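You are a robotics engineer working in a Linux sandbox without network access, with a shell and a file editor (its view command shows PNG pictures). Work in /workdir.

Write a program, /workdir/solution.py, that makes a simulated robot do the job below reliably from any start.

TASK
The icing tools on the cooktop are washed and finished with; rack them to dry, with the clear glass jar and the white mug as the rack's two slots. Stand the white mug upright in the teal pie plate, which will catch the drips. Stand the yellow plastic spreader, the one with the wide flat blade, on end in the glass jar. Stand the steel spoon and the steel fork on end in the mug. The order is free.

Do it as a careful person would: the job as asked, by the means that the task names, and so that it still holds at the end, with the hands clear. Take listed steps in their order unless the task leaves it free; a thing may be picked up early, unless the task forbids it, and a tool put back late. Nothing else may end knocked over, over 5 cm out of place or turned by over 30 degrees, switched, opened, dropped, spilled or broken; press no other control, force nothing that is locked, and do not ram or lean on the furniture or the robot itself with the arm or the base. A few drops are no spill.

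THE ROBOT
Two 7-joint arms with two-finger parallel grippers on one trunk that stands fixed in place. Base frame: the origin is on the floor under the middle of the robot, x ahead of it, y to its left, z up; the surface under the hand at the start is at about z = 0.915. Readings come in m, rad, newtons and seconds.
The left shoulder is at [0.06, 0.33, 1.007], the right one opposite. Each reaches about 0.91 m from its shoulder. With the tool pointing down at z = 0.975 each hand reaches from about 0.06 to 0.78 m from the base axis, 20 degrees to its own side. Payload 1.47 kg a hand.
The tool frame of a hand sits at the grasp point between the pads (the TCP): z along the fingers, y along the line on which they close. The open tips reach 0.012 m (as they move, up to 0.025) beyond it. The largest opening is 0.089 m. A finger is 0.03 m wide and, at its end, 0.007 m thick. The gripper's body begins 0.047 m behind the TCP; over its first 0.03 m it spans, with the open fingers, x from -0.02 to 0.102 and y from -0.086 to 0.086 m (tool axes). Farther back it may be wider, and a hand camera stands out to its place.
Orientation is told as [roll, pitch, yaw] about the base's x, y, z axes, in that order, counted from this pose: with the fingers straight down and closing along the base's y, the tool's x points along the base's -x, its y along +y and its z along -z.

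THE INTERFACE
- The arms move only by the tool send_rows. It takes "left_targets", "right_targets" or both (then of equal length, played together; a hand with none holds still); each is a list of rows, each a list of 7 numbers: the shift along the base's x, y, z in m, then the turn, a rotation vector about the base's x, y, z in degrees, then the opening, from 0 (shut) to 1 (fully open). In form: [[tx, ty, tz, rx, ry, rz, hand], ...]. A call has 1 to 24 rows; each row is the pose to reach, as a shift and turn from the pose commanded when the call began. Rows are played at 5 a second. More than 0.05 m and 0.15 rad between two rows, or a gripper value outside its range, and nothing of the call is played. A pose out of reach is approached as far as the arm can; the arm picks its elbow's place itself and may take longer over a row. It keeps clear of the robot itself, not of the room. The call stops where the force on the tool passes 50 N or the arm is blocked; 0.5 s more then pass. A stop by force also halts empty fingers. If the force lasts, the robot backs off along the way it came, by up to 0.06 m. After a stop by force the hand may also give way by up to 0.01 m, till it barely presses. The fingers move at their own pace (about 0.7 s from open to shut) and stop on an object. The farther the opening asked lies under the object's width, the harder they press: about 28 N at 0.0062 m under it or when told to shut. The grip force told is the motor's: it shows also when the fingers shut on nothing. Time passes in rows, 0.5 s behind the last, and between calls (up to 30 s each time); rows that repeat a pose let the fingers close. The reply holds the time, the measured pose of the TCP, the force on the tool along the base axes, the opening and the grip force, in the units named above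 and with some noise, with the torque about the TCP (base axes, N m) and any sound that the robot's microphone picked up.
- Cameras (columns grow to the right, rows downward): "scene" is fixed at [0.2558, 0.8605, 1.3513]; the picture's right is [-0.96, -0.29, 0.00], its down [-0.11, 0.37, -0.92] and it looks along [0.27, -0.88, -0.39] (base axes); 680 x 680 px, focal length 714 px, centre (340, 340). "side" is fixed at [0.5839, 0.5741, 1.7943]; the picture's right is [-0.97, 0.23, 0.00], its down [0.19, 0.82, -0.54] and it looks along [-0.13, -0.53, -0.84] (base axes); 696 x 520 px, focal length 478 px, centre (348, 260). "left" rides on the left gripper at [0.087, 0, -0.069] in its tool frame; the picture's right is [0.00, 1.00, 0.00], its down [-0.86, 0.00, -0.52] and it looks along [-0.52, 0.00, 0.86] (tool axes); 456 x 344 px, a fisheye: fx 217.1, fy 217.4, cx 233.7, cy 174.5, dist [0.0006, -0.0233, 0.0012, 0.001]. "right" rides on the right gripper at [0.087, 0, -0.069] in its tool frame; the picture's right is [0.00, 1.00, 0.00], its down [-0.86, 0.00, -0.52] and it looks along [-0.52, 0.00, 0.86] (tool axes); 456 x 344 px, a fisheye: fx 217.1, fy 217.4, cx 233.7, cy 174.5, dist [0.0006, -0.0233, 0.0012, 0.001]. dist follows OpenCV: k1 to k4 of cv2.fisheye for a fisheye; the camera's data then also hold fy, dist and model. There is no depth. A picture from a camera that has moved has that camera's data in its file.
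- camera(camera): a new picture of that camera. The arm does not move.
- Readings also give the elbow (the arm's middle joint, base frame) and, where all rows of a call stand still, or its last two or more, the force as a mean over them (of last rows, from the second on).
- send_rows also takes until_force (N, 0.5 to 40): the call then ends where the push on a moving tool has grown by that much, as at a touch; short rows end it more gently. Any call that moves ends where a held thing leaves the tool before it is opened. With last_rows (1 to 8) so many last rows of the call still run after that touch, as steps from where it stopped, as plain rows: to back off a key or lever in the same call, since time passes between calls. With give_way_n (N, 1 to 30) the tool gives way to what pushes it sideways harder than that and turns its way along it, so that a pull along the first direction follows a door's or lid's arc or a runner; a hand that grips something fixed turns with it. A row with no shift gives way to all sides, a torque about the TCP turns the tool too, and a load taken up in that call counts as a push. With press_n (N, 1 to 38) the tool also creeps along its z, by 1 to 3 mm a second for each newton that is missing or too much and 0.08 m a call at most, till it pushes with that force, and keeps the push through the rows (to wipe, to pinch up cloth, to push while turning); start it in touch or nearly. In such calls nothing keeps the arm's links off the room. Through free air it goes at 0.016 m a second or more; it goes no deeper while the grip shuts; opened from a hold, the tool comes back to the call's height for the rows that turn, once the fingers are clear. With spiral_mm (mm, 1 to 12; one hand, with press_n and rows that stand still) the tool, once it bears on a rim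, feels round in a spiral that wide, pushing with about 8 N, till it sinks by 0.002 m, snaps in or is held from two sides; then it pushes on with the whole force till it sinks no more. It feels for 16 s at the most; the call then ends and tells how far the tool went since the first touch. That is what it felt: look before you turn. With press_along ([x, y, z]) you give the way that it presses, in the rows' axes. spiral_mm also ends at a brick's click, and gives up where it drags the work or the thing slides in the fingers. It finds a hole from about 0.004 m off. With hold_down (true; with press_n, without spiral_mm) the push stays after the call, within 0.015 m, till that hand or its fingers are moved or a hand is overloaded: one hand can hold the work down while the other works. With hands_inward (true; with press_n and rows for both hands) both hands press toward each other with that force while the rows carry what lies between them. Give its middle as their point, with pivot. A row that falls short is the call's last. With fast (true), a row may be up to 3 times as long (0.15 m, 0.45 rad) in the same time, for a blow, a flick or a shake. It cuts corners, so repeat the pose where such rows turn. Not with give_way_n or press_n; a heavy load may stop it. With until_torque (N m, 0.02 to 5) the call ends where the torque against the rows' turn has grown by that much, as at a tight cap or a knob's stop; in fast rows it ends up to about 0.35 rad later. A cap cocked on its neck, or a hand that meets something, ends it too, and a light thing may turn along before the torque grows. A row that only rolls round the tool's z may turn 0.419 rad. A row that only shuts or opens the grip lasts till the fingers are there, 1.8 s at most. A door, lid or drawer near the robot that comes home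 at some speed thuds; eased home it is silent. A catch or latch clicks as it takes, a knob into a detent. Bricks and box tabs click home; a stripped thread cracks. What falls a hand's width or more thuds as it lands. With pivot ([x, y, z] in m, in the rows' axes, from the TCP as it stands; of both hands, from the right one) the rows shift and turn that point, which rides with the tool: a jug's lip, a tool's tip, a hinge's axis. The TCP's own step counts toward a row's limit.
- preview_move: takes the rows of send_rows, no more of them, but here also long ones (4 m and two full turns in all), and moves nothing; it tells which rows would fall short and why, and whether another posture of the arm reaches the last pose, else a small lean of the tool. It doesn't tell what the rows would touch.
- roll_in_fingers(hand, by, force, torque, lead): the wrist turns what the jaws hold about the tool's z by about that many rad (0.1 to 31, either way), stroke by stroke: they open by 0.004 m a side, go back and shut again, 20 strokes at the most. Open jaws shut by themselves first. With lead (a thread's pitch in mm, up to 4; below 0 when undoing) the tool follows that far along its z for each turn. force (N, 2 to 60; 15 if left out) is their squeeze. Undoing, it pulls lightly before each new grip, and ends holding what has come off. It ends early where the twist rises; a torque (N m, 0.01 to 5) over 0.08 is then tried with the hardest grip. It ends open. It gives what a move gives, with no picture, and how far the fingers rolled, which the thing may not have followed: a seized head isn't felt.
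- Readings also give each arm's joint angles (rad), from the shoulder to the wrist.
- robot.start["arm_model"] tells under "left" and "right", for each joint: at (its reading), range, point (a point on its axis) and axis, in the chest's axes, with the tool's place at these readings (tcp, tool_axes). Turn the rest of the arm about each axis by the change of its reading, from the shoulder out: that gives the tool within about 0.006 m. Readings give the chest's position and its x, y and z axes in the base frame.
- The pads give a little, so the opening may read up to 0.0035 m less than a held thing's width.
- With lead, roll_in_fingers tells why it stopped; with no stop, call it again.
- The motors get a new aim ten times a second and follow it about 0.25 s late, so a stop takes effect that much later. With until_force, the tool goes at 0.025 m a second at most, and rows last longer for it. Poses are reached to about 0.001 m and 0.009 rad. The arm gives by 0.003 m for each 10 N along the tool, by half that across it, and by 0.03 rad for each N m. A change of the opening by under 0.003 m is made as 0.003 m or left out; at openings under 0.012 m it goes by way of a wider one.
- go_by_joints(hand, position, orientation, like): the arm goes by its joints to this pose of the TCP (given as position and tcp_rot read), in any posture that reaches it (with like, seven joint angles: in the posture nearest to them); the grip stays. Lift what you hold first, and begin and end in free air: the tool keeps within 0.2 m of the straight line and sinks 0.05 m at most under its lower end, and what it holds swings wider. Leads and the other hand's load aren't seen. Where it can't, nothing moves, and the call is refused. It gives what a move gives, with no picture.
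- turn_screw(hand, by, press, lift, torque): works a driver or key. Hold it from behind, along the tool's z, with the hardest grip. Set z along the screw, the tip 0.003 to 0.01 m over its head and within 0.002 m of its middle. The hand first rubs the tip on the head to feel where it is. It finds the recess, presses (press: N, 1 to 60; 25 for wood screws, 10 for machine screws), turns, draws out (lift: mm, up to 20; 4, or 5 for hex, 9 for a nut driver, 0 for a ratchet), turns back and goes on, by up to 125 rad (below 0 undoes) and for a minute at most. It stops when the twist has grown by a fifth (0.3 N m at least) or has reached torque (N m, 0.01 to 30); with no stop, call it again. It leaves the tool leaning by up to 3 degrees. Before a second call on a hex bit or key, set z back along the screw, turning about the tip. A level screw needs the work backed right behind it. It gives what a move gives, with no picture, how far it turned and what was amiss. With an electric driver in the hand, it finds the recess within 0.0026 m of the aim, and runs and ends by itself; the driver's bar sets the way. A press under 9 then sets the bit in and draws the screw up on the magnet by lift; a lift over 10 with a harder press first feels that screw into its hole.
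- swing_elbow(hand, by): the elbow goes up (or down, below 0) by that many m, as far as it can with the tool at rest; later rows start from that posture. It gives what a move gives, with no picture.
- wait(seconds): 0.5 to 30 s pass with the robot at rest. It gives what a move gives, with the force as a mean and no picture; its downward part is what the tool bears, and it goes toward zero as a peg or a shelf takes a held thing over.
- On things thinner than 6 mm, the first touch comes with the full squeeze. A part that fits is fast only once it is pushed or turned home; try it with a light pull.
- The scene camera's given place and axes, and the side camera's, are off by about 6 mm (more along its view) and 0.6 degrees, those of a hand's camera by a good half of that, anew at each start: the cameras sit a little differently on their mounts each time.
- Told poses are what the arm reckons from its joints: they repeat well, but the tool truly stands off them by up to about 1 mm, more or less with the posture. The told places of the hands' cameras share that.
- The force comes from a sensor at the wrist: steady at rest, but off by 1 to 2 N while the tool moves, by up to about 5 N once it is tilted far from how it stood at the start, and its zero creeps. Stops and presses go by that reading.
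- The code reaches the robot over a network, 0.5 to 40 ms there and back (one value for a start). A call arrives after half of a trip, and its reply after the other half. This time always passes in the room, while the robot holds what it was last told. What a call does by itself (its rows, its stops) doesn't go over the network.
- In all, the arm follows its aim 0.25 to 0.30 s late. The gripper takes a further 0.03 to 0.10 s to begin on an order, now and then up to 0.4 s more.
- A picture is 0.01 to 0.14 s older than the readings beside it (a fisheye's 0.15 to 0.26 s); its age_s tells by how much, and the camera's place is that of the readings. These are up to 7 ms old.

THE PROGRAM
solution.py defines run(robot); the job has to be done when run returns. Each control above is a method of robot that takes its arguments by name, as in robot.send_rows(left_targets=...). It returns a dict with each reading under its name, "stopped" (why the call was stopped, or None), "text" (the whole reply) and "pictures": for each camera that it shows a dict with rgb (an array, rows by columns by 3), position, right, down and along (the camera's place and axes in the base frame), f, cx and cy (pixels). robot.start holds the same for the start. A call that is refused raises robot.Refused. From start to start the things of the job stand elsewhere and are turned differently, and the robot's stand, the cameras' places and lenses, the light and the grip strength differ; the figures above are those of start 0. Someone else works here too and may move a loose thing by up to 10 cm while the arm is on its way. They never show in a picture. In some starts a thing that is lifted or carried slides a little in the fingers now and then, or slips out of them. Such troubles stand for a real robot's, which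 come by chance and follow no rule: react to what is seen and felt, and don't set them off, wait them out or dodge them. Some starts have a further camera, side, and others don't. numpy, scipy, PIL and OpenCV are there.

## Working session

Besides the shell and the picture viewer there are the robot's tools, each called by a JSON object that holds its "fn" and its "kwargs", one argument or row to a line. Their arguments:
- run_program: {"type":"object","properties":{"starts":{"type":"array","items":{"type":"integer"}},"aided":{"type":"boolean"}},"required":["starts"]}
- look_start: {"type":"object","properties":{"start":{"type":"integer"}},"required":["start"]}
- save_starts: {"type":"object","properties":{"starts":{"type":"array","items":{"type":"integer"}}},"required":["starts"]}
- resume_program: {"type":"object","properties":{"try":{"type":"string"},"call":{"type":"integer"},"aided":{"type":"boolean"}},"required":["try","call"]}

Start 0 reads:
time: 0.0
left_position: [0.3611, 0.1524, 1.177]
left_tcp_rot: [0.001, 0.0, 0.0]
left_contact_force: [0.0, 0.0, 0.0]
left_torque: [0.0, 0.0, 0.0]
left_finger_gap: 0.0888
left_finger_force: 0.0
left_joint angles: [1.424, -0.48, -0.604, 1.782, -0.271, 1.759, -2.318]
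left_elbow: [0.0751, 0.43, 1.2871]
right_position: [0.361, -0.1515, 1.2138]
right_tcp_rot: [0.003, -0.003, 0.002]
right_contact_force: [0.0, 0.0, 0.0]
right_torque: [0.0, 0.0, 0.0]
right_finger_gap: 0.0888
right_finger_force: 0.1
right_joint angles: [1.096, -0.351, -0.4, 1.635, -0.138, 1.824, -2.459]
right_elbow: [0.053, -0.3888, 1.2988]
chest position: [0.0001, 0.0, 1.007]
chest axes: [[1.0, -0.0002, 0.0], [0.0002, 1.0, 0.0], [0.0, 0.0, 1.0]]
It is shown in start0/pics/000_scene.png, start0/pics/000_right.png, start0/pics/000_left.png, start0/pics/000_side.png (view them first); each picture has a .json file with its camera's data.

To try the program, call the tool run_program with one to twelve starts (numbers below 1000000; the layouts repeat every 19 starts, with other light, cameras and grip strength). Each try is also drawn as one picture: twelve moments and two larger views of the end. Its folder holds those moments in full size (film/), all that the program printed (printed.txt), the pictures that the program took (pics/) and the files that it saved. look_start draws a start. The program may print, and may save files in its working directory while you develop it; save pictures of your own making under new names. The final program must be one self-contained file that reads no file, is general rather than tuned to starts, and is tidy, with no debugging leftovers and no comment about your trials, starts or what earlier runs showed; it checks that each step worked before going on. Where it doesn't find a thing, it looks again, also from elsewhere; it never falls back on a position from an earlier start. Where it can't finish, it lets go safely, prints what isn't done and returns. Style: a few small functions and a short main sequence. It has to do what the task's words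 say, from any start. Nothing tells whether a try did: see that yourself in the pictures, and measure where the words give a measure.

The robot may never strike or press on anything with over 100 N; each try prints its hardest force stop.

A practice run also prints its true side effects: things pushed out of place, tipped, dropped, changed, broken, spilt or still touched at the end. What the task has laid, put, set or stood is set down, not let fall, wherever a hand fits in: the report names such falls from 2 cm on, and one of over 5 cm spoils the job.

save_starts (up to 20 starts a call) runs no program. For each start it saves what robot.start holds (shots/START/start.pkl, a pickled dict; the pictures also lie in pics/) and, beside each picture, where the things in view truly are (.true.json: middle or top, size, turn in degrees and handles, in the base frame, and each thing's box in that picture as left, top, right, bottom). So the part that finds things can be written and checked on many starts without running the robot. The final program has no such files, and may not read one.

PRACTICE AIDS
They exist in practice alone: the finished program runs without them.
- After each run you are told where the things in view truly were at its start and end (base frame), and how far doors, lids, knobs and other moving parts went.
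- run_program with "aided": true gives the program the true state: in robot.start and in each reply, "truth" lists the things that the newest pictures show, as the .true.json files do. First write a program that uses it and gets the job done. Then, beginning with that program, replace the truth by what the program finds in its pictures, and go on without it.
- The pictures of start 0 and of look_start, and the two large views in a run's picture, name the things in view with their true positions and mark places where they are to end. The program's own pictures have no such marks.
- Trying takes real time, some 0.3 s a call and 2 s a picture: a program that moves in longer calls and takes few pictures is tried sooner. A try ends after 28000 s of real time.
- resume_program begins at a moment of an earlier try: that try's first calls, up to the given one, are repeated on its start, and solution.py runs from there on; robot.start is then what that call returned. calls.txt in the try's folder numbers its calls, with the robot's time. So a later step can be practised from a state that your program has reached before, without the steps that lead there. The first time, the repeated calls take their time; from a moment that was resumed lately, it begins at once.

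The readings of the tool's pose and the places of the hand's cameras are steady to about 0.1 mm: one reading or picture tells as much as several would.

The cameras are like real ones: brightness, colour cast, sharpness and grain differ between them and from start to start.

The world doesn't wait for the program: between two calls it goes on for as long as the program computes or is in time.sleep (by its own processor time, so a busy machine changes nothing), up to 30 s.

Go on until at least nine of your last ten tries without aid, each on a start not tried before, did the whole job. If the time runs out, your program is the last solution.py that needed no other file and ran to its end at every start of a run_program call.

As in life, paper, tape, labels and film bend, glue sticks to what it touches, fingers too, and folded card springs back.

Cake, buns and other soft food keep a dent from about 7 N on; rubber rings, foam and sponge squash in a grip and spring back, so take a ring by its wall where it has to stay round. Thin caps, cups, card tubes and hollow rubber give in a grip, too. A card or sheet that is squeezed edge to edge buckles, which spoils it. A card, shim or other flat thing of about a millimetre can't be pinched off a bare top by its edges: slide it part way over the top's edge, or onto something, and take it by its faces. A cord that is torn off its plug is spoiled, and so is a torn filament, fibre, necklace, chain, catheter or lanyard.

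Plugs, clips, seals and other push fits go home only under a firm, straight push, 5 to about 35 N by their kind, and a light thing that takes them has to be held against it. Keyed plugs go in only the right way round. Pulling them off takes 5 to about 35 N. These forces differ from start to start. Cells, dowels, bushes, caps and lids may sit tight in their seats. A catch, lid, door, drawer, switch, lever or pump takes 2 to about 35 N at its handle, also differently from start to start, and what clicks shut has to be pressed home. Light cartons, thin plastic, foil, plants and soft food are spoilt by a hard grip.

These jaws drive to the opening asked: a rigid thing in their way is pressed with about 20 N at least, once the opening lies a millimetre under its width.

```bash
cd /workdir; ls -laR . | head -50; cat start0/pics/*.json; nproc; free -g; python3 -c "import sys,cv2,numpy,scipy;print(sys.version,cv2.__version__,numpy.__version__,scipy.__version__)"; pip list 2>/dev/null
```

```text
.:
total 16
drwxr-xr-x  4 agent agent 4096 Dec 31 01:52 .
drwxr-xr-x 22 root  root  4096 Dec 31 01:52 ..
drwxr-xr-x  2 agent agent 4096 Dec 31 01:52 pics
drwxr-xr-x  3 agent agent 4096 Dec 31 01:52 start0

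./pics:
total 8
drwxr-xr-x 2 agent agent 4096 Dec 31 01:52 .
drwxr-xr-x 4 agent agent 4096 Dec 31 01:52 ..

./start0:
total 12
drwxr-xr-x 3 agent agent 4096 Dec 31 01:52 .
drwxr-xr-x 4 agent agent 4096 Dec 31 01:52 ..
drwxr-xr-x 2 agent agent 4096 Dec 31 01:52 pics

./start0/pics:
total 1692
drwxr-xr-x 2 agent agent   4096 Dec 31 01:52 .
drwxr-xr-x 3 agent agent   4096 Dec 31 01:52 ..
-rw-r--r-- 1 agent agent    268 Jan  1  1970 000_left.json
-rw-r--r-- 1 agent agent 252522 Jan  1  1970 000_left.png
-rw-r--r-- 1 agent agent    270 Jan  1  1970 000_right.json
-rw-r--r-- 1 agent agent 206382 Jan  1  1970 000_right.png
-rw-r--r-- 1 agent agent    198 Jan  1  1970 000_scene.json
-rw-r--r-- 1 agent agent 675647 Jan  1  1970 000_scene.png
-rw-r--r-- 1 agent agent    198 Jan  1  1970 000_side.json
-rw-r--r-- 1 agent agent 566493 Jan  1  1970 000_side.png
{"position": [0.274, 0.152, 1.2461], "right": [-0.0002, 1.0, 0.0002], "down": [0.8564, 0.0001, 0.5163], "along": [0.5163, 0.0003, -0.8564], "f": 217.1, "cx": 233.7, "cy": 174.5, "fy": 217.4, "dist": [0.0006, -0.0233, 0.0012, 0.001], "model": "fisheye", "age_s": 0.237}{"position": [0.274, -0.1517, 1.2819], "right": [-0.0018, 1.0, 0.0023], "down": [0.8544, 0.0003, 0.5196], "along": [0.5196, 0.0029, -0.8544], "f": 217.1, "cx": 233.7, "cy": 174.5, "fy": 217.4, "dist": [0.0006, -0.0233, 0.0012, 0.001], "model": "fisheye", "age_s": 0.189}{"position": [0.2558, 0.8605, 1.3513], "right": [-0.9555, -0.295, 0.0], "down": [-0.1141, 0.3696, -0.9222], "along": [0.2721, -0.8811, -0.3868], "f": 713.8, "cx": 340.0, "cy": 340.0, "age_s": 0.114}{"position": [0.5839, 0.5741, 1.7943], "right": [-0.9726, 0.2323, 0.0], "down": [0.1949, 0.8158, -0.5445], "along": [-0.1265, -0.5296, -0.8388], "f": 478.4, "cx": 348.0, "cy": 260.0, "age_s": 0.135}2
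               total        used        free      shared  buff/cache   available
Mem:               3           0           3           0           0           3
Swap:              0           0           0
3.13.15 (main, Aug  5 2026, 12:25:43) [GCC 15.3.0] 4.12.0 2.3.5 1.16.1
```

View /workdir/start0/pics/000_scene.png

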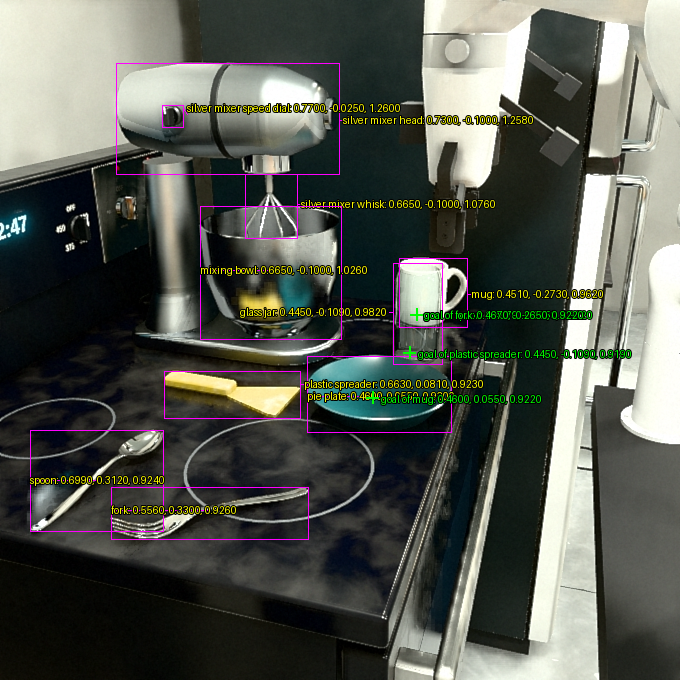

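View /workdir/start0/pics/000_right.png

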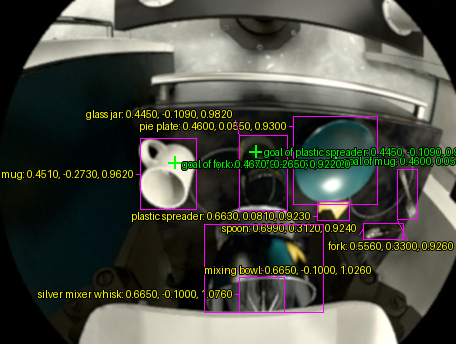

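View /workdir/start0/pics/000_left.png

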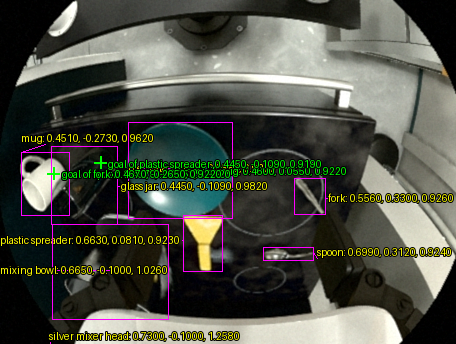

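View /workdir/start0/pics/000_side.png

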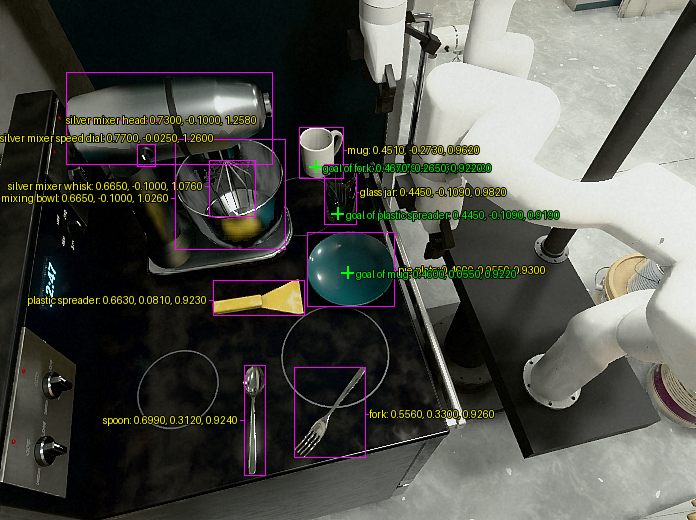

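{"fn": "save_starts", "kwargs": {
  "starts": [0,1,2,3,4,5,6,7,8,9,10,11,12,13,14,15,16,17,18,19]
}}

```text
shots/0: start.pkl, pics/000_scene.true.json, pics/000_right.true.json, pics/000_left.true.json, pics/000_side.true.json
shots/1: start.pkl, pics/000_scene.true.json, pics/000_right.true.json, pics/000_left.true.json, pics/000_side.true.json
shots/2: start.pkl, pics/000_scene.true.json, pics/000_right.true.json, pics/000_left.true.json, pics/000_side.true.json
shots/3: start.pkl, pics/000_scene.true.json, pics/000_right.true.json, pics/000_left.true.json, pics/000_side.true.json
shots/4: start.pkl, pics/000_scene.true.json, pics/000_right.true.json, pics/000_left.true.json, pics/000_side.true.json
shots/5: start.pkl, pics/000_scene.true.json, pics/000_right.true.json, pics/000_left.true.json, pics/000_side.true.json
shots/6: start.pkl, pics/000_scene.true.json, pics/000_right.true.json, pics/000_left.true.json, pics/000_side.true.json
shots/7: start.pkl, pics/000_scene.true.json, pics/000_right.true.json, pics/000_left.true.json, pics/000_side.true.json
shots/8: start.pkl, pics/000_scene.true.json, pics/000_right.true.json, pics/000_left.true.json, pics/000_side.true.json
shots/9: start.pkl, pics/000_scene.true.json, pics/000_right.true.json, pics/000_left.true.json, pics/000_side.true.json
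shots/10: start.pkl, pics/000_scene.true.json, pics/000_right.true.json, pics/000_left.true.json, pics/000_side.true.json
shots/11: start.pkl, pics/000_scene.true.json, pics/000_right.true.json, pics/000_left.true.json, pics/000_side.true.json
shots/12: start.pkl, pics/000_scene.true.json, pics/000_right.true.json, pics/000_left.true.json, pics/000_side.true.json
shots/13: start.pkl, pics/000_scene.true.json, pics/000_right.true.json, pics/000_left.true.json, pics/000_side.true.json
shots/14: start.pkl, pics/000_scene.true.json, pics/000_right.true.json, pics/000_left.true.json, pics/000_side.true.json
shots/15: start.pkl, pics/000_scene.true.json, pics/000_right.true.json, pics/000_left.true.json, pics/000_side.true.json
shots/16: start.pkl, pics/000_scene.true.json, pics/000_right.true.json, pics/000_left.true.json, pics/000_side.true.json
shots/17: start.pkl, pics/000_scene.true.json, pics/000_right.true.json, pics/000_left.true.json, pics/000_side.true.json
shots/18: start.pkl, pics/000_scene.true.json, pics/000_right.true.json, pics/000_left.true.json, pics/000_side.true.json
shots/19: start.pkl, pics/000_scene.true.json, pics/000_right.true.json, pics/000_left.true.json, pics/000_side.true.json
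```

```bash
cd /workdir; ls shots/0 shots/0/pics; cat shots/0/pics/000_side.true.json; echo; python3 -c "
import pickle
d=pickle.load(open('shots/0/start.pkl','rb'))
for k,v in d.items():
    if k=='pictures':
        for c,p in v.items(): print(c,{a:(b if a!='rgb' else b.shape) for a,b in p.items()})
    else: print(k,repr(v))
"
```

```text
shots/0:
pics
start.pkl

shots/0/pics:
000_left.json
000_left.png
000_left.true.json
000_right.json
000_right.png
000_right.true.json
000_scene.json
000_scene.png
000_scene.true.json
000_side.json
000_side.png
000_side.true.json
{"time_s": 0.0, "things": [{"name": "mug", "centre": [0.451, -0.273, 0.962], "size": [0.116, 0.078, 0.095], "yaw": -153.0, "tilt": 0, "foot_top_z": [0.915, 1.01], "handles": [[0.403, -0.298, 0.97]], "box": [299, 127, 343, 178]}, {"name": "pie plate", "centre": [0.46, 0.055, 0.93], "size": [0.184, 0.175, 0.03], "yaw": -90.0, "tilt": 0, "foot_top_z": [0.915, 0.945], "box": [307, 232, 394, 306]}, {"name": "plastic spreader", "centre": [0.663, 0.081, 0.923], "size": [0.18, 0.08, 0.016], "yaw": 177.0, "tilt": 0, "foot_top_z": [0.915, 0.931], "handles": [[0.703, 0.079, 0.923]], "box": [213, 280, 304, 315]}, {"name": "cream jar", "top": [0.445, -0.109, 0.919], "size": [0.047, 0.047], "yaw": -170.0}, {"name": "spoon", "centre": [0.699, 0.312, 0.924], "size": [0.189, 0.039, 0.018], "yaw": -99.0, "tilt": 0, "foot_top_z": [0.915, 0.933], "handles": [[0.703, 0.338, 0.923]], "box": [244, 365, 265, 475]}, {"name": "mug range", "top": [0.467, -0.265, 0.922], "size": [0.051, 0.051], "yaw": -153.0}, {"name": "fork", "centre": [0.556, 0.33, 0.926], "size": [0.195, 0.025, 0.022], "yaw": 41.0, "tilt": 0, "foot_top_z": [0.915, 0.937], "handles": [[0.535, 0.312, 0.922]], "box": [294, 367, 365, 457]}, {"name": "glass jar", "centre":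 [0.445, -0.109, 0.982], "size": [0.068, 0.066, 0.135], "yaw": -170.0, "tilt": 0, "foot_top_z": [0.915, 1.05], "box": [324, 164, 356, 224]}, {"name": "silver mixer whisk", "centre": [0.665, -0.1, 1.076], "moves": "turns", "axis": [0.0, 0.0, 1.0], "pivot": [0.665, -0.1, 1.16], "now": -0.0, "shut_open": [0.0, 360.0], "box": [209, 160, 255, 216]}, {"name": "mixing bowl", "centre": [0.665, -0.1, 1.026], "size": [0.206, 0.206, 0.165], "yaw": -90.0, "tilt": 0, "foot_top_z": [0.943, 1.108], "box": [175, 139, 285, 249]}, {"name": "silver mixer head", "centre": [0.73, -0.1, 1.258], "handles": [[0.61, -0.1, 1.26]], "moves": "turns", "axis": [0.0, 1.0, 0.0], "pivot": [0.835, -0.1, 1.205], "now": -0.0, "shut_open": [0.0, 50.0], "box": [66, 72, 272, 164]}, {"name": "silver mixer speed dial", "centre": [0.77, -0.025, 1.26], "handles": [[0.77, -0.017, 1.26]], "moves": "turns", "axis": [0.0, -1.0, 0.0], "pivot": [0.77, -0.037, 1.26], "now": 0.0, "shut_open": [0.0, 120.0], "box": [137, 144, 155, 166]}]}
stopped None
text 'time: 0.0\nleft_position: [0.3611, 0.1524, 1.177]\nleft_tcp_rot: [0.001, 0.0, 0.0]\nleft_contact_force: [0.0, 0.0, 0.0]\nleft_torque: [0.0, 0.0, 0.0]\nleft_finger_gap: 0.0888\nleft_finger_force: 0.0\nleft_joint angles: [1.424, -0.48, -0.604, 1.782, -0.271, 1.759, -2.318]\nleft_elbow: [0.0751, 0.43, 1.2871]\nright_position: [0.361, -0.1515, 1.2138]\nright_tcp_rot: [0.003, -0.003, 0.002]\nright_contact_force: [0.0, 0.0, 0.0]\nright_torque: [0.0, 0.0, 0.0]\nright_finger_gap: 0.0888\nright_finger_force: 0.1\nright_joint angles: [1.096, -0.351, -0.4, 1.635, -0.138, 1.824, -2.459]\nright_elbow: [0.053, -0.3888, 1.2988]\nchest position: [0.0001, 0.0, 1.007]\nchest axes: [[1.0, -0.0002, 0.0], [0.0002, 1.0, 0.0], [0.0, 0.0, 1.0]]'
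time 0.0
left_position [0.3611, 0.1524, 1.177]
left_tcp_rot [0.001, 0.0, 0.0]
left_contact_force [0.0, 0.0, 0.0]
left_torque [0.0, 0.0, 0.0]
left_finger_gap 0.0888
left_finger_force 0.0
left_joint angles [1.424, -0.48, -0.604, 1.782, -0.271, 1.759, -2.318]
left_elbow [0.0751, 0.43, 1.2871]
right_position [0.361, -0.1515, 1.2138]
right_tcp_rot [0.003, -0.003, 0.002]
right_contact_force [0.0, 0.0, 0.0]
right_torque [0.0, 0.0, 0.0]
right_finger_gap 0.0888
right_finger_force 0.1
right_joint angles [1.096, -0.351, -0.4, 1.635, -0.138, 1.824, -2.459]
right_elbow [0.053, -0.3888, 1.2988]
chest position [0.0001, 0.0, 1.007]
chest axes [[1.0, -0.0002, 0.0], [0.0002, 1.0, 0.0], [0.0, 0.0, 1.0]]
scene {'position': array([0.2558, 0.8605, 1.3513]), 'right': array([-0.9555, -0.295 ,  0.    ]), 'down': array([-0.1141,  0.3696, -0.9222]), 'along': array([ 0.2721, -0.8811, -0.3868]), 'f': 713.8, 'cx': 340.0, 'cy': 340.0, 'age_s': 0.114, 'rgb': (680, 680, 3)}
right {'position': array([ 0.274 , -0.1517,  1.2819]), 'right': array([-0.0018,  1.    ,  0.0023]), 'down': array([8.544e-01, 3.000e-04, 5.196e-01]), 'along': array([ 0.5196,  0.0029, -0.8544]), 'f': 217.1, 'cx': 233.7, 'cy': 174.5, 'fy': 217.4, 'dist': array([ 0.0006, -0.0233,  0.0012,  0.001 ]), 'model': 'fisheye', 'age_s': 0.189, 'rgb': (344, 456, 3)}
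left {'position': array([0.274 , 0.152 , 1.2461]), 'right': array([-2.e-04,  1.e+00,  2.e-04]), 'down': array([8.564e-01, 1.000e-04, 5.163e-01]), 'along': array([ 5.163e-01,  3.000e-04, -8.564e-01]), 'f': 217.1, 'cx': 233.7, 'cy': 174.5, 'fy': 217.4, 'dist': array([ 0.0006, -0.0233,  0.0012,  0.001 ]), 'model': 'fisheye', 'age_s': 0.237, 'rgb': (344, 456, 3)}
side {'position': array([0.5839, 0.5741, 1.7943]), 'right': array([-0.9726,  0.2323,  0.    ]), 'down': array([ 0.1949,  0.8158, -0.5445]), 'along': array([-0.1265, -0.5296, -0.8388]), 'f': 478.4, 'cx': 348.0, 'cy': 260.0, 'age_s': 0.135, 'rgb': (520, 696, 3)}
arm_model {'left': {'at': [1.42401, -0.48084, -0.60388, 1.78216, -0.27105, 1.75964, -2.31815], 'range': [[-3.05433, 3.05433], [-2.02458, 2.05949], [-3.05433, 3.05433], [-0.05236, 3.15905], [-3.05433, 3.05433], [-1.65806, 3.10669], [-3.05433, 3.05433]], 'point': [[0.06, 0.33, 0.0], [0.06, 0.33, 0.0], [0.0402, 0.4641, 0.2598], [0.0753, 0.4305, 0.2798], [0.3097, 0.2079, 0.4169], [0.3097, 0.2079, 0.4169], [0.3613, 0.1523, 0.3198]], 'axis': [[0.0, 0.0, -1.0], [0.9893, 0.1462, 0.0], [0.0676, -0.4575, -0.8866], [0.7407, 0.6184, -0.2626], [-0.6677, 0.7208, -0.1862], [0.7335, 0.6797, 0.0004], [0.0007, -0.0014, 1.0]], 'slides': [False, False, False, False, False, False, False], 'tcp': [0.3612, 0.1525, 0.17], 'tool_axes': [[-1.0, 0.0001, 0.0007], [0.0001, 1.0, 0.0014], [-0.0007, 0.0014, -1.0]]}, 'right': {'at': [1.09659, -0.35099, -0.40038, 1.63607, -0.13823, 1.82369, -2.46004], 'range': [[-3.05433, 3.05433], [-2.02458, 2.05949], [-3.05433, 3.05433], [-0.05236, 3.15905], [-3.05433, 3.05433], [-1.65806, 3.10669], [-3.05433, 3.05433]], 'point': [[0.06, -0.33, 0.0], [0.06, -0.33, 0.0], [0.014, -0.4196, 0.2751], [0.0529, -0.3886, 0.2918], [0.3015, -0.2003, 0.4532], [0.3015,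 -0.2003, 0.4532], [0.3608, -0.152, 0.3566]], 'axis': [[0.0, 0.0, 1.0], [-0.8897, 0.4566, 0.0], [-0.157, -0.3059, 0.939], [-0.6522, 0.7461, 0.134], [0.7503, 0.6101, 0.2547], [-0.6311, 0.7757, 0.0008], [0.0031, 0.0035, -1.0]], 'slides': [False, False, False, False, False, False, False], 'tcp': [0.3612, -0.1514, 0.2068], 'tool_axes': [[-1.0, -0.0013, -0.0031], [-0.0013, 1.0, 0.0035], [0.0031, 0.0035, -1.0]]}}
```

```bash
cd /workdir; cat > truths.py <<'E'
import json,glob,pickle,sys
def truth(s):
    T={}
    for f in sorted(glob.glob(f'shots/{s}/pics/*.true.json')):
        for t in json.load(open(f))['things']:
            T.setdefault(t['name'],t)
    return T
if __name__=='__main__':
  for s in range(20):
    T=truth(s); d=pickle.load(open(f'shots/{s}/start.pkl','rb'))
    print('==',s,list(d['pictures']),d['left_position'],d['right_position'],d['chest position'], d['pictures']['scene']['position'])
    for n,t in T.items():
        if 'mixer' in n and 'head' not in n: continue
        print('   ',n,t.get('centre',t.get('top')),t.get('size'),t.get('yaw'),t.get('foot_top_z'),t.get('handles'))
E
python3 truths.py
```

```text
== 0 ['scene', 'right', 'left', 'side'] [0.3611, 0.1524, 1.177] [0.361, -0.1515, 1.2138] [0.0001, 0.0, 1.007] [0.2558 0.8605 1.3513]
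    mug [0.451, -0.273, 0.962] [0.116, 0.078, 0.095] -153.0 [0.915, 1.01] [[0.403, -0.298, 0.97]]
    pie plate [0.46, 0.055, 0.93] [0.184, 0.175, 0.03] -90.0 [0.915, 0.945] None
    plastic spreader [0.663, 0.081, 0.923] [0.18, 0.08, 0.016] 177.0 [0.915, 0.931] [[0.703, 0.079, 0.923]]
    cream jar [0.445, -0.109, 0.919] [0.047, 0.047] -170.0 None None
    spoon [0.699, 0.312, 0.924] [0.189, 0.039, 0.018] -99.0 [0.915, 0.933] [[0.703, 0.338, 0.923]]
    mug range [0.467, -0.265, 0.922] [0.051, 0.051] -153.0 None None
    fork [0.556, 0.33, 0.926] [0.195, 0.025, 0.022] 41.0 [0.915, 0.937] [[0.535, 0.312, 0.922]]
    glass jar [0.445, -0.109, 0.982] [0.068, 0.066, 0.135] -170.0 [0.915, 1.05] None
    mixing bowl [0.665, -0.1, 1.026] [0.206, 0.206, 0.165] -90.0 [0.943, 1.108] None
    silver mixer head [0.73, -0.1, 1.258] None None None [[0.61, -0.1, 1.26]]
== 1 ['scene', 'right', 'left', 'side'] [0.3673, 0.1349, 1.1522] [0.3737, -0.1162, 1.2133] [-0.0002, -0.0, 1.0069] [-0.0654  1.3717  1.7431]
    mug [0.677, -0.301, 0.962] [0.116, 0.078, 0.095] 173.0 [0.915, 1.01] [[0.624, -0.295, 0.97]]
    pie plate [0.489, -0.006, 0.93] [0.184, 0.175, 0.03] -169.0 [0.915, 0.945] None
    plastic spreader [0.62, 0.163, 0.923] [0.18, 0.08, 0.016] 6.0 [0.915, 0.931] [[0.58, 0.159, 0.923]]
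    cream jar [0.5, -0.155, 0.919] [0.047, 0.047] -90.0 None None
    spoon [0.861, 0.253, 0.924] [0.189, 0.039, 0.018] -7.0 [0.915, 0.933] [[0.835, 0.256, 0.923]]
    mug range [0.695, -0.303, 0.922] [0.051, 0.051] 173.0 None None
    fork [0.642, 0.353, 0.926] [0.195, 0.025, 0.022] 152.0 [0.915, 0.937] [[0.666, 0.34, 0.922]]
    glass jar [0.5, -0.155, 0.982] [0.068, 0.066, 0.135] -90.0 [0.915, 1.05] None
    mixing bowl [0.715, -0.1, 1.026] [0.206, 0.206, 0.165] -90.0 [0.943, 1.108] None
    silver mixer head [0.78, -0.1, 1.258] None None None [[0.66, -0.1, 1.26]]
== 2 ['scene', 'right', 'left', 'side'] [0.3634, 0.1463, 1.1614] [0.3653, -0.1416, 1.1741] [-0.0001, -0.0, 1.007] [0.2594 0.7997 1.3988]
    mug [0.578, -0.247, 0.962] [0.116, 0.078, 0.095] 135.0 [0.915, 1.01] [[0.54, -0.21, 0.97]]
    pie plate [0.56, 0.105, 0.93] [0.184, 0.175, 0.03] -90.0 [0.915, 0.945] None
    plastic spreader [0.84, 0.33, 0.923] [0.18, 0.08, 0.016] -138.0 [0.915, 0.931] [[0.87, 0.356, 0.923]]
    cream jar [0.553, -0.058, 0.919] [0.047, 0.047] 146.0 None None
    spoon [0.766, 0.096, 0.924] [0.189, 0.039, 0.018] 180.0 [0.915, 0.933] [[0.792, 0.096, 0.923]]
    mug range [0.591, -0.26, 0.922] [0.051, 0.051] 135.0 None None
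    fork [0.628, 0.35, 0.926] [0.195, 0.025, 0.022] 33.0 [0.915, 0.937] [[0.605, 0.335, 0.922]]
    glass jar [0.553, -0.058, 0.982] [0.068, 0.066, 0.135] 146.0 [0.915, 1.05] None
    mixing bowl [0.765, -0.05, 1.026] [0.206, 0.206, 0.165] -90.0 [0.943, 1.108] None
== 3 ['scene', 'right', 'left', 'side'] [0.3785, 0.0995, 1.2288] [0.3375, -0.1974, 1.2452] [0.0, -0.0001, 1.0069] [ 0.6068 -0.0365  1.9368]
    mug [0.46, -0.358, 0.962] [0.116, 0.078, 0.095] -179.0 [0.915, 1.01] [[0.406, -0.36, 0.97]]
    pie plate [0.36, 0.005, 0.93] [0.184, 0.175, 0.03] -90.0 [0.915, 0.945] None
    plastic spreader [0.6, 0.2, 0.923] [0.18, 0.08, 0.016] 71.0 [0.915, 0.931] [[0.587, 0.163, 0.923]]
    cream jar [0.386, -0.182, 0.919] [0.047, 0.047] 152.0 None None
    spoon [0.752, 0.111, 0.924] [0.189, 0.039, 0.018] 94.0 [0.915, 0.933] [[0.754, 0.085, 0.923]]
    mug range [0.478, -0.358, 0.922] [0.051, 0.051] -179.0 None None
    fork [0.426, 0.239, 0.926] [0.195, 0.025, 0.022] 25.0 [0.915, 0.937] [[0.401, 0.227, 0.922]]
    glass jar [0.386, -0.182, 0.982] [0.068, 0.066, 0.135] 152.0 [0.915, 1.05] None
    silver mixer head [0.63, -0.15, 1.258] None None None [[0.51, -0.15, 1.26]]
    mixing bowl [0.565, -0.15, 1.026] [0.206, 0.206, 0.165] -90.0 [0.943, 1.108] None
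== 4 ['scene', 'right', 'left', 'side'] [0.3737, 0.1179, 1.2203] [0.3552, -0.1663, 1.1478] [0.0, -0.0, 1.0072] [0.4432 0.8291 1.3945]
    mug [0.551, -0.305, 0.962] [0.116, 0.078, 0.095] -178.0 [0.915, 1.01] [[0.497, -0.307, 0.97]]
    pie plate [0.56, 0.005, 0.93] [0.184, 0.175, 0.03] -90.0 [0.915, 0.945] None
    plastic spreader [0.608, 0.227, 0.923] [0.18, 0.08, 0.016] 173.0 [0.915, 0.931] [[0.648, 0.221, 0.923]]
    cream jar [0.581, -0.151, 0.919] [0.047, 0.047] 168.0 None None
    spoon [0.836, 0.139, 0.924] [0.189, 0.039, 0.018] 52.0 [0.915, 0.933] [[0.82, 0.118, 0.923]]
    mug range [0.569, -0.304, 0.922] [0.051, 0.051] -178.0 None None
    fork [0.558, 0.314, 0.926] [0.195, 0.025, 0.022] -178.0 [0.915, 0.937] [[0.585, 0.315, 0.922]]
    glass jar [0.581, -0.151, 0.982] [0.068, 0.066, 0.135] 168.0 [0.915, 1.05] None
    mixing bowl [0.765, -0.15, 1.026] [0.206, 0.206, 0.165] -90.0 [0.943, 1.108] None
== 5 ['scene', 'right', 'left', 'side'] [0.378, 0.1015, 1.21] [0.3334, -0.205, 1.2263] [-0.0001, 0.0001, 1.0069] [0.3355 0.8282 1.4366]
    mug [0.422, -0.337, 0.962] [0.116, 0.078, 0.095] 112.0 [0.915, 1.01] [[0.402, -0.288, 0.97]]
    pie plate [0.45, -0.024, 0.93] [0.184, 0.175, 0.03] 92.0 [0.915, 0.945] None
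    plastic spreader [0.5, 0.17, 0.923] [0.18, 0.08, 0.016] 0.0 [0.915, 0.931] [[0.46, 0.17, 0.923]]
    cream jar [0.494, -0.169, 0.919] [0.047, 0.047] 83.0 None None
    spoon [0.811, 0.115, 0.924] [0.189, 0.039, 0.018] -4.0 [0.915, 0.933] [[0.785, 0.116, 0.923]]
    mug range [0.429, -0.354, 0.922] [0.051, 0.051] 112.0 None None
    fork [0.546, 0.326, 0.926] [0.195, 0.025, 0.022] -23.0 [0.915, 0.937] [[0.521, 0.336, 0.922]]
    glass jar [0.494, -0.169, 0.982] [0.068, 0.066, 0.135] 83.0 [0.915, 1.05] None
    mixing bowl [0.665, -0.15, 1.026] [0.206, 0.206, 0.165] -90.0 [0.943, 1.108] None
    silver mixer head [0.73, -0.15, 1.258] None None None [[0.61, -0.15, 1.26]]
== 6 ['scene', 'right', 'left', 'side'] [0.3685, 0.1316, 1.16] [0.3654, -0.139, 1.1911] [0.0, 0.0, 1.0069] [0.1199 0.7406 1.4549]
    mug [0.65, -0.302, 0.962] [0.116, 0.078, 0.095] 13.0 [0.915, 1.01] [[0.703, -0.29, 0.97]]
    pie plate [0.51, 0.055, 0.93] [0.184, 0.175, 0.03] -90.0 [0.915, 0.945] None
    plastic spreader [0.63, 0.241, 0.923] [0.18, 0.08, 0.016] 179.0 [0.915, 0.931] [[0.67, 0.24, 0.923]]
    cream jar [0.551, -0.142, 0.919] [0.047, 0.047] 79.0 None None
    spoon [0.82, 0.143, 0.924] [0.189, 0.039, 0.018] 139.0 [0.915, 0.933] [[0.84, 0.126, 0.923]]
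    mug range [0.633, -0.306, 0.922] [0.051, 0.051] 13.0 None None
    fork [0.48, 0.328, 0.926] [0.195, 0.025, 0.022] 168.0 [0.915, 0.937] [[0.507, 0.322, 0.922]]
    glass jar [0.551, -0.142, 0.982] [0.068, 0.066, 0.135] 79.0 [0.915, 1.05] None
    mixing bowl [0.715, -0.1, 1.026] [0.206, 0.206, 0.165] -90.0 [0.943, 1.108] None
    silver mixer head [0.78, -0.1, 1.258] None None None [[0.66, -0.1, 1.26]]
== 7 ['scene', 'right', 'left', 'side'] [0.3059, 0.0931, 1.2529] [0.352, -0.1713, 1.1909] [-0.0, 0.0001, 1.0069] [-0.0371  0.6811  1.2253]
    mug [0.451, -0.333, 0.962] [0.116, 0.078, 0.095] 66.0 [0.915, 1.01] [[0.472, -0.284, 0.97]]
    pie plate [0.46, 0.005, 0.93] [0.184, 0.175, 0.03] -90.0 [0.915, 0.945] None
    plastic spreader [0.68, 0.16, 0.923] [0.18, 0.08, 0.016] -93.0 [0.915, 0.931] [[0.682, 0.2, 0.923]]
    cream jar [0.437, -0.167, 0.919] [0.047, 0.047] 138.0 None None
    spoon [0.842, 0.136, 0.924] [0.189, 0.039, 0.018] 53.0 [0.915, 0.933] [[0.826, 0.115, 0.923]]
    mug range [0.444, -0.349, 0.922] [0.051, 0.051] 66.0 None None
    fork [0.526, 0.342, 0.926] [0.195, 0.025, 0.022] 4.0 [0.915, 0.937] [[0.499, 0.34, 0.922]]
    glass jar [0.437, -0.167, 0.982] [0.068, 0.066, 0.135] 138.0 [0.915, 1.05] None
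    mixing bowl [0.665, -0.15, 1.026] [0.206, 0.206, 0.165] -90.0 [0.943, 1.108] None
    silver mixer head [0.73, -0.15, 1.258] None None None [[0.61, -0.15, 1.26]]
== 8 ['scene', 'right', 'left', 'side'] [0.3748, 0.113, 1.1834] [0.3423, -0.1902, 1.1508] [0.0001, -0.0001, 1.0071] [0.0375 0.6598 1.2652]
    mug [0.431, -0.347, 0.962] [0.116, 0.078, 0.095] 116.0 [0.915, 1.01] [[0.407, -0.299, 0.97]]
    pie plate [0.46, 0.005, 0.93] [0.184, 0.175, 0.03] -90.0 [0.915, 0.945] None
    plastic spreader [0.5, 0.17, 0.923] [0.18, 0.08, 0.016] 0.0 [0.915, 0.931] [[0.46, 0.17, 0.923]]
    cream jar [0.432, -0.181, 0.919] [0.047, 0.047] 18.0 None None
    spoon [0.704, 0.06, 0.924] [0.189, 0.039, 0.018] -125.0 [0.915, 0.933] [[0.719, 0.082, 0.923]]
    mug range [0.439, -0.363, 0.922] [0.051, 0.051] 116.0 None None
    fork [0.575, 0.284, 0.926] [0.195, 0.025, 0.022] -6.0 [0.915, 0.937] [[0.548, 0.287, 0.922]]
    glass jar [0.432, -0.181, 0.982] [0.068, 0.066, 0.135] 18.0 [0.915, 1.05] None
    mixing bowl [0.665, -0.15, 1.026] [0.206, 0.206, 0.165] -90.0 [0.943, 1.108] None
    silver mixer head [0.73, -0.15, 1.258] None None None [[0.61, -0.15, 1.26]]
== 9 ['scene', 'right', 'left', 'side'] [0.3778, 0.1026, 1.191] [0.3436, -0.1877, 1.1555] [0.0001, -0.0001, 1.007] [0.1695 1.1081 1.4297]
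    mug [0.432, -0.356, 0.962] [0.116, 0.078, 0.095] -171.0 [0.915, 1.01] [[0.379, -0.364, 0.97]]
    pie plate [0.441, -0.039, 0.93] [0.184, 0.175, 0.03] -176.0 [0.915, 0.945] None
    plastic spreader [0.669, 0.227, 0.923] [0.18, 0.08, 0.016] 85.0 [0.915, 0.931] [[0.666, 0.187, 0.923]]
    cream jar [0.492, -0.211, 0.919] [0.047, 0.047] -90.0 None None
    spoon [0.848, 0.156, 0.924] [0.189, 0.039, 0.018] 80.0 [0.915, 0.933] [[0.844, 0.13, 0.923]]
    mug range [0.45, -0.353, 0.922] [0.051, 0.051] -171.0 None None
    fork [0.486, 0.229, 0.926] [0.195, 0.025, 0.022] 160.0 [0.915, 0.937] [[0.512, 0.219, 0.922]]
    glass jar [0.492, -0.211, 0.982] [0.068, 0.066, 0.135] -90.0 [0.915, 1.05] None
    mixing bowl [0.665, -0.15, 1.026] [0.206, 0.206, 0.165] -90.0 [0.943, 1.108] None
    silver mixer head [0.73, -0.15, 1.258] None None None [[0.61, -0.15, 1.26]]
== 10 ['scene', 'right', 'left', 'side'] [0.3679, 0.1345, 1.1947] [0.3599, -0.1547, 1.1942] [-0.0001, 0.0001, 1.007] [0.0267 0.6682 1.2316]
    mug [0.66, -0.344, 0.962] [0.116, 0.078, 0.095] 57.0 [0.915, 1.01] [[0.689, -0.299, 0.97]]
    pie plate [0.46, 0.005, 0.93] [0.184, 0.175, 0.03] -90.0 [0.915, 0.945] None
    plastic spreader [0.5, 0.17, 0.923] [0.18, 0.08, 0.016] 0.0 [0.915, 0.931] [[0.46, 0.17, 0.923]]
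    cream jar [0.487, -0.281, 0.919] [0.047, 0.047] 45.0 None None
    spoon [0.768, 0.144, 0.924] [0.189, 0.039, 0.018] -63.0 [0.915, 0.933] [[0.756, 0.167, 0.923]]
    mug range [0.65, -0.359, 0.922] [0.051, 0.051] 57.0 None None
    fork [0.567, 0.286, 0.926] [0.195, 0.025, 0.022] 162.0 [0.915, 0.937] [[0.593, 0.278, 0.922]]
    glass jar [0.487, -0.281, 0.982] [0.068, 0.066, 0.135] 45.0 [0.915, 1.05] None
    mixing bowl [0.665, -0.15, 1.026] [0.206, 0.206, 0.165] -90.0 [0.943, 1.108] None
    silver mixer head [0.73, -0.15, 1.258] None None None [[0.61, -0.15, 1.26]]
== 11 ['scene', 'right', 'left', 'side'] [0.3479, 0.1793, 1.1577] [0.215, -0.5796, 1.1564] [0.0001, -0.0, 1.0072] [-0.0477  1.092   1.5058]
    mug [0.625, -0.242, 0.962] [0.116, 0.078, 0.095] 119.0 [0.915, 1.01] [[0.599, -0.196, 0.97]]
    pie plate [0.61, 0.055, 0.93] [0.184, 0.175, 0.03] -90.0 [0.915, 0.945] None
    plastic spreader [0.65, 0.22, 0.923] [0.18, 0.08, 0.016] 0.0 [0.915, 0.931] [[0.61, 0.22, 0.923]]
    cream jar [0.643, -0.098, 0.919] [0.047, 0.047] -16.0 None None
    spoon [0.851, 0.162, 0.924] [0.189, 0.039, 0.018] 174.0 [0.915, 0.933] [[0.877, 0.159, 0.923]]
    mug range [0.634, -0.258, 0.922] [0.051, 0.051] 119.0 None None
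    fork [0.885, 0.323, 0.926] [0.195, 0.025, 0.022] 34.0 [0.915, 0.937] [[0.862, 0.308, 0.922]]
    freezer door [0.347, -0.881, 1.421] None None None [[0.274, -0.512, 1.365]]
    glass jar [0.643, -0.098, 0.982] [0.068, 0.066, 0.135] -16.0 [0.915, 1.05] None
== 12 ['scene', 'right', 'left', 'side'] [0.3616, 0.152, 1.1879] [0.3523, -0.1711, 1.1935] [0.0, 0.0001, 1.007] [-0.046   0.7006  1.2781]
    mug [0.471, -0.349, 0.962] [0.116, 0.078, 0.095] 150.0 [0.915, 1.01] [[0.425, -0.322, 0.97]]
    pie plate [0.46, 0.005, 0.93] [0.184, 0.175, 0.03] -90.0 [0.915, 0.945] None
    plastic spreader [0.5, 0.17, 0.923] [0.18, 0.08, 0.016] 0.0 [0.915, 0.931] [[0.46, 0.17, 0.923]]
    cream jar [0.453, -0.161, 0.919] [0.047, 0.047] 112.0 None None
    spoon [0.703, 0.209, 0.924] [0.189, 0.039, 0.018] 122.0 [0.915, 0.933] [[0.717, 0.187, 0.923]]
    mug range [0.487, -0.358, 0.922] [0.051, 0.051] 150.0 None None
    fork [0.476, 0.335, 0.926] [0.195, 0.025, 0.022] 176.0 [0.915, 0.937] [[0.503, 0.333, 0.922]]
    glass jar [0.453, -0.161, 0.982] [0.068, 0.066, 0.135] 112.0 [0.915, 1.05] None
    mixing bowl [0.665, -0.15, 1.026] [0.206, 0.206, 0.165] -90.0 [0.943, 1.108] None
    silver mixer head [0.73, -0.15, 1.258] None None None [[0.61, -0.15, 1.26]]
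== 13 ['scene', 'right', 'left', 'side'] [0.3782, 0.0991, 1.1647] [0.3646, -0.1404, 1.2182] [0.0, -0.0, 1.0071] [0.3534 0.1303 1.9912]
    mug [0.552, -0.332, 0.962] [0.116, 0.078, 0.095] -177.0 [0.915, 1.01] [[0.499, -0.335, 0.97]]
    pie plate [0.46, 0.005, 0.93] [0.184, 0.175, 0.03] -90.0 [0.915, 0.945] None
    plastic spreader [0.55, 0.191, 0.923] [0.18, 0.08, 0.016] -5.0 [0.915, 0.931] [[0.51, 0.194, 0.923]]
    cream jar [0.499, -0.165, 0.919] [0.047, 0.047] 106.0 None None
    spoon [0.819, 0.107, 0.924] [0.189, 0.039, 0.018] -115.0 [0.915, 0.933] [[0.83, 0.131, 0.923]]
    mug range [0.57, -0.331, 0.922] [0.051, 0.051] -177.0 None None
    fork [0.481, 0.304, 0.926] [0.195, 0.025, 0.022] 170.0 [0.915, 0.937] [[0.508, 0.299, 0.922]]
    glass jar [0.499, -0.165, 0.982] [0.068, 0.066, 0.135] 106.0 [0.915, 1.05] None
    mixing bowl [0.665, -0.15, 1.026] [0.206, 0.206, 0.165] -90.0 [0.943, 1.108] None
    silver mixer head [0.73, -0.15, 1.258] None None None [[0.61, -0.15, 1.26]]
== 14 ['scene', 'right', 'left', 'side'] [0.3666, 0.1381, 1.233] [0.3539, -0.1661, 1.2129] [-0.0001, -0.0, 1.0071] [0.323  0.7551 1.4424]
    mug [0.65, -0.363, 0.962] [0.116, 0.078, 0.095] -171.0 [0.915, 1.01] [[0.597, -0.371, 0.97]]
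    pie plate [0.51, 0.005, 0.93] [0.184, 0.175, 0.03] -90.0 [0.915, 0.945] None
    plastic spreader [0.548, 0.194, 0.923] [0.18, 0.08, 0.016] 155.0 [0.915, 0.931] [[0.584, 0.177, 0.923]]
    cream jar [0.495, -0.275, 0.919] [0.047, 0.047] 63.0 None None
    spoon [0.816, 0.224, 0.924] [0.189, 0.039, 0.018] 63.0 [0.915, 0.933] [[0.804, 0.201, 0.923]]
    mug range [0.668, -0.36, 0.922] [0.051, 0.051] -171.0 None None
    fork [0.564, 0.305, 0.926] [0.195, 0.025, 0.022] -175.0 [0.915, 0.937] [[0.591, 0.307, 0.922]]
    glass jar [0.495, -0.275, 0.982] [0.068, 0.066, 0.135] 63.0 [0.915, 1.05] None
    mixing bowl [0.715, -0.15, 1.026] [0.206, 0.206, 0.165] -90.0 [0.943, 1.108] None
    silver mixer head [0.78, -0.15, 1.258] None None None [[0.66, -0.15, 1.26]]
== 15 ['scene', 'right', 'left', 'side'] [0.3549, 0.1665, 1.1693] [0.3702, -0.1295, 1.1562] [-0.0, -0.0, 1.007] [0.4478 0.882  1.3569]
    mug [0.513, -0.297, 0.962] [0.116, 0.078, 0.095] 99.0 [0.915, 1.01] [[0.504, -0.245, 0.97]]
    pie plate [0.46, 0.055, 0.93] [0.184, 0.175, 0.03] -90.0 [0.915, 0.945] None
    plastic spreader [0.431, 0.235, 0.923] [0.18, 0.08, 0.016] 5.0 [0.915, 0.931] [[0.391, 0.232, 0.923]]
    cream jar [0.441, -0.118, 0.919] [0.047, 0.047] 32.0 None None
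    spoon [0.696, 0.119, 0.924] [0.189, 0.039, 0.018] 35.0 [0.915, 0.933] [[0.675, 0.104, 0.923]]
    mug range [0.516, -0.315, 0.922] [0.051, 0.051] 99.0 None None
    fork [0.661, 0.389, 0.926] [0.195, 0.025, 0.022] -165.0 [0.915, 0.937] [[0.688, 0.396, 0.922]]
    glass jar [0.441, -0.118, 0.982] [0.068, 0.066, 0.135] 32.0 [0.915, 1.05] None
    mixing bowl [0.665, -0.1, 1.026] [0.206, 0.206, 0.165] -90.0 [0.943, 1.108] None
    silver mixer head [0.73, -0.1, 1.258] None None None [[0.61, -0.1, 1.26]]
== 16 ['scene', 'right', 'left', 'side'] [0.364, 0.1444, 1.212] [0.3364, -0.2, 1.2059] [0.0001, 0.0, 1.0069] [ 0.4045 -0.1828  1.9868]
    mug [0.684, -0.338, 0.962] [0.116, 0.078, 0.095] 143.0 [0.915, 1.01] [[0.641, -0.306, 0.97]]
    pie plate [0.46, 0.005, 0.93] [0.184, 0.175, 0.03] -90.0 [0.915, 0.945] None
    plastic spreader [0.436, 0.26, 0.923] [0.18, 0.08, 0.016] 85.0 [0.915, 0.931] [[0.433, 0.22, 0.923]]
    cream jar [0.496, -0.167, 0.919] [0.047, 0.047] -136.0 None None
    spoon [0.701, 0.075, 0.924] [0.189, 0.039, 0.018] -88.0 [0.915, 0.933] [[0.7, 0.101, 0.923]]
    mug range [0.698, -0.349, 0.922] [0.051, 0.051] 143.0 None None
    fork [0.728, 0.284, 0.926] [0.195, 0.025, 0.022] -122.0 [0.915, 0.937] [[0.743, 0.307, 0.922]]
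    glass jar [0.496, -0.167, 0.982] [0.068, 0.066, 0.135] -136.0 [0.915, 1.05] None
    mixing bowl [0.665, -0.15, 1.026] [0.206, 0.206, 0.165] -90.0 [0.943, 1.108] None
    silver mixer head [0.73, -0.15, 1.258] None None None [[0.61, -0.15, 1.26]]
== 17 ['scene', 'right', 'left', 'side'] [0.3717, 0.1219, 1.1964] [0.3642, -0.1437, 1.218] [-0.0002, 0.0002, 1.007] [0.1993 0.7873 1.2745]
    mug [0.578, -0.344, 0.962] [0.116, 0.078, 0.095] -57.0 [0.915, 1.01] [[0.606, -0.389, 0.97]]
    pie plate [0.381, -0.03, 0.93] [0.184, 0.175, 0.03] 177.0 [0.915, 0.945] None
    plastic spreader [0.673, 0.199, 0.923] [0.18, 0.08, 0.016] 168.0 [0.915, 0.931] [[0.712, 0.19, 0.923]]
    cream jar [0.4, -0.205, 0.919] [0.047, 0.047] -90.0 None None
    spoon [0.819, 0.165, 0.924] [0.189, 0.039, 0.018] -83.0 [0.915, 0.933] [[0.816, 0.191, 0.923]]
    mug range [0.568, -0.329, 0.922] [0.051, 0.051] -57.0 None None
    fork [0.639, 0.307, 0.926] [0.195, 0.025, 0.022] -175.0 [0.915, 0.937] [[0.666, 0.309, 0.922]]
    glass jar [0.4, -0.205, 0.982] [0.068, 0.066, 0.135] -90.0 [0.915, 1.05] None
    silver mixer head [0.68, -0.15, 1.258] None None None [[0.56, -0.15, 1.26]]
    mixing bowl [0.615, -0.15, 1.026] [0.206, 0.206, 0.165] -90.0 [0.943, 1.108] None
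== 18 ['scene', 'right', 'left', 'side'] [0.3718, 0.1233, 1.1851] [0.3505, -0.175, 1.1582] [0.0001, -0.0002, 1.007] [0.3796 0.778  1.3791]
    mug [0.498, -0.393, 0.962] [0.116, 0.078, 0.095] -46.0 [0.915, 1.01] [[0.535, -0.432, 0.97]]
    pie plate [0.51, -0.045, 0.93] [0.184, 0.175, 0.03] -90.0 [0.915, 0.945] None
    plastic spreader [0.762, -0.009, 0.923] [0.18, 0.08, 0.016] 163.0 [0.915, 0.931] [[0.8, -0.021, 0.923]]
    cream jar [0.487, -0.2, 0.919] [0.047, 0.047] 48.0 None None
    spoon [0.759, 0.193, 0.924] [0.189, 0.039, 0.018] -74.0 [0.915, 0.933] [[0.752, 0.218, 0.923]]
    mug range [0.486, -0.38, 0.922] [0.051, 0.051] -46.0 None None
    fork [0.527, 0.285, 0.926] [0.195, 0.025, 0.022] -11.0 [0.915, 0.937] [[0.5, 0.29, 0.922]]
    glass jar [0.487, -0.2, 0.982] [0.068, 0.066, 0.135] 48.0 [0.915, 1.05] None
    mixing bowl [0.715, -0.2, 1.026] [0.206, 0.206, 0.165] -90.0 [0.943, 1.108] None
    silver mixer head [0.78, -0.2, 1.258] None None None [[0.66, -0.2, 1.26]]
== 19 ['scene', 'right', 'left', 'side'] [0.3413, 0.1919, 1.2512] [0.3634, -0.1474, 1.1787] [-0.0, 0.0, 1.007] [-0.0281  1.1464  1.3281]
    mug [0.451, -0.273, 0.962] [0.116, 0.078, 0.095] -153.0 [0.915, 1.01] [[0.403, -0.298, 0.97]]
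    pie plate [0.46, 0.055, 0.93] [0.184, 0.175, 0.03] -90.0 [0.915, 0.945] None
    plastic spreader [0.663, 0.081, 0.923] [0.18, 0.08, 0.016] 177.0 [0.915, 0.931] [[0.703, 0.079, 0.923]]
    cream jar [0.445, -0.109, 0.919] [0.047, 0.047] -170.0 None None
    spoon [0.699, 0.312, 0.924] [0.189, 0.039, 0.018] -99.0 [0.915, 0.933] [[0.703, 0.338, 0.923]]
    mug range [0.467, -0.265, 0.922] [0.051, 0.051] -153.0 None None
    fork [0.556, 0.33, 0.926] [0.195, 0.025, 0.022] 41.0 [0.915, 0.937] [[0.535, 0.312, 0.922]]
    glass jar [0.445, -0.109, 0.982] [0.068, 0.066, 0.135] -170.0 [0.915, 1.05] None
    mixing bowl [0.665, -0.1, 1.026] [0.206, 0.206, 0.165] -90.0 [0.943, 1.108] None
    silver mixer head [0.73, -0.1, 1.258] None None None [[0.61, -0.1, 1.26]]
```

```bash
cd /workdir; mkdir -p viz; python3 -c "
import pickle,numpy as np,cv2
for cam,sz in (('side',(464,347)),('scene',(400,400)),('left',(456,344)),('right',(456,344))):
    ims=[]
    for s in range(20):
        d=pickle.load(open(f'shots/{s}/start.pkl','rb'))
        im=cv2.resize(d['pictures'][cam]['rgb'][:,:,::-1],sz,interpolation=cv2.INTER_AREA).copy() if cam in d['pictures'] else np.zeros((sz[1],sz[0],3),np.uint8)
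        cv2.putText(im,str(s),(5,25),0,0.9,(0,0,255),2); ims.append(im)
    cv2.imwrite(f'viz/all_{cam}.jpg',np.vstack([np.hstack(ims[i*4:i*4+4]) for i in range(5)]))
"
```

```text
(no output)
```

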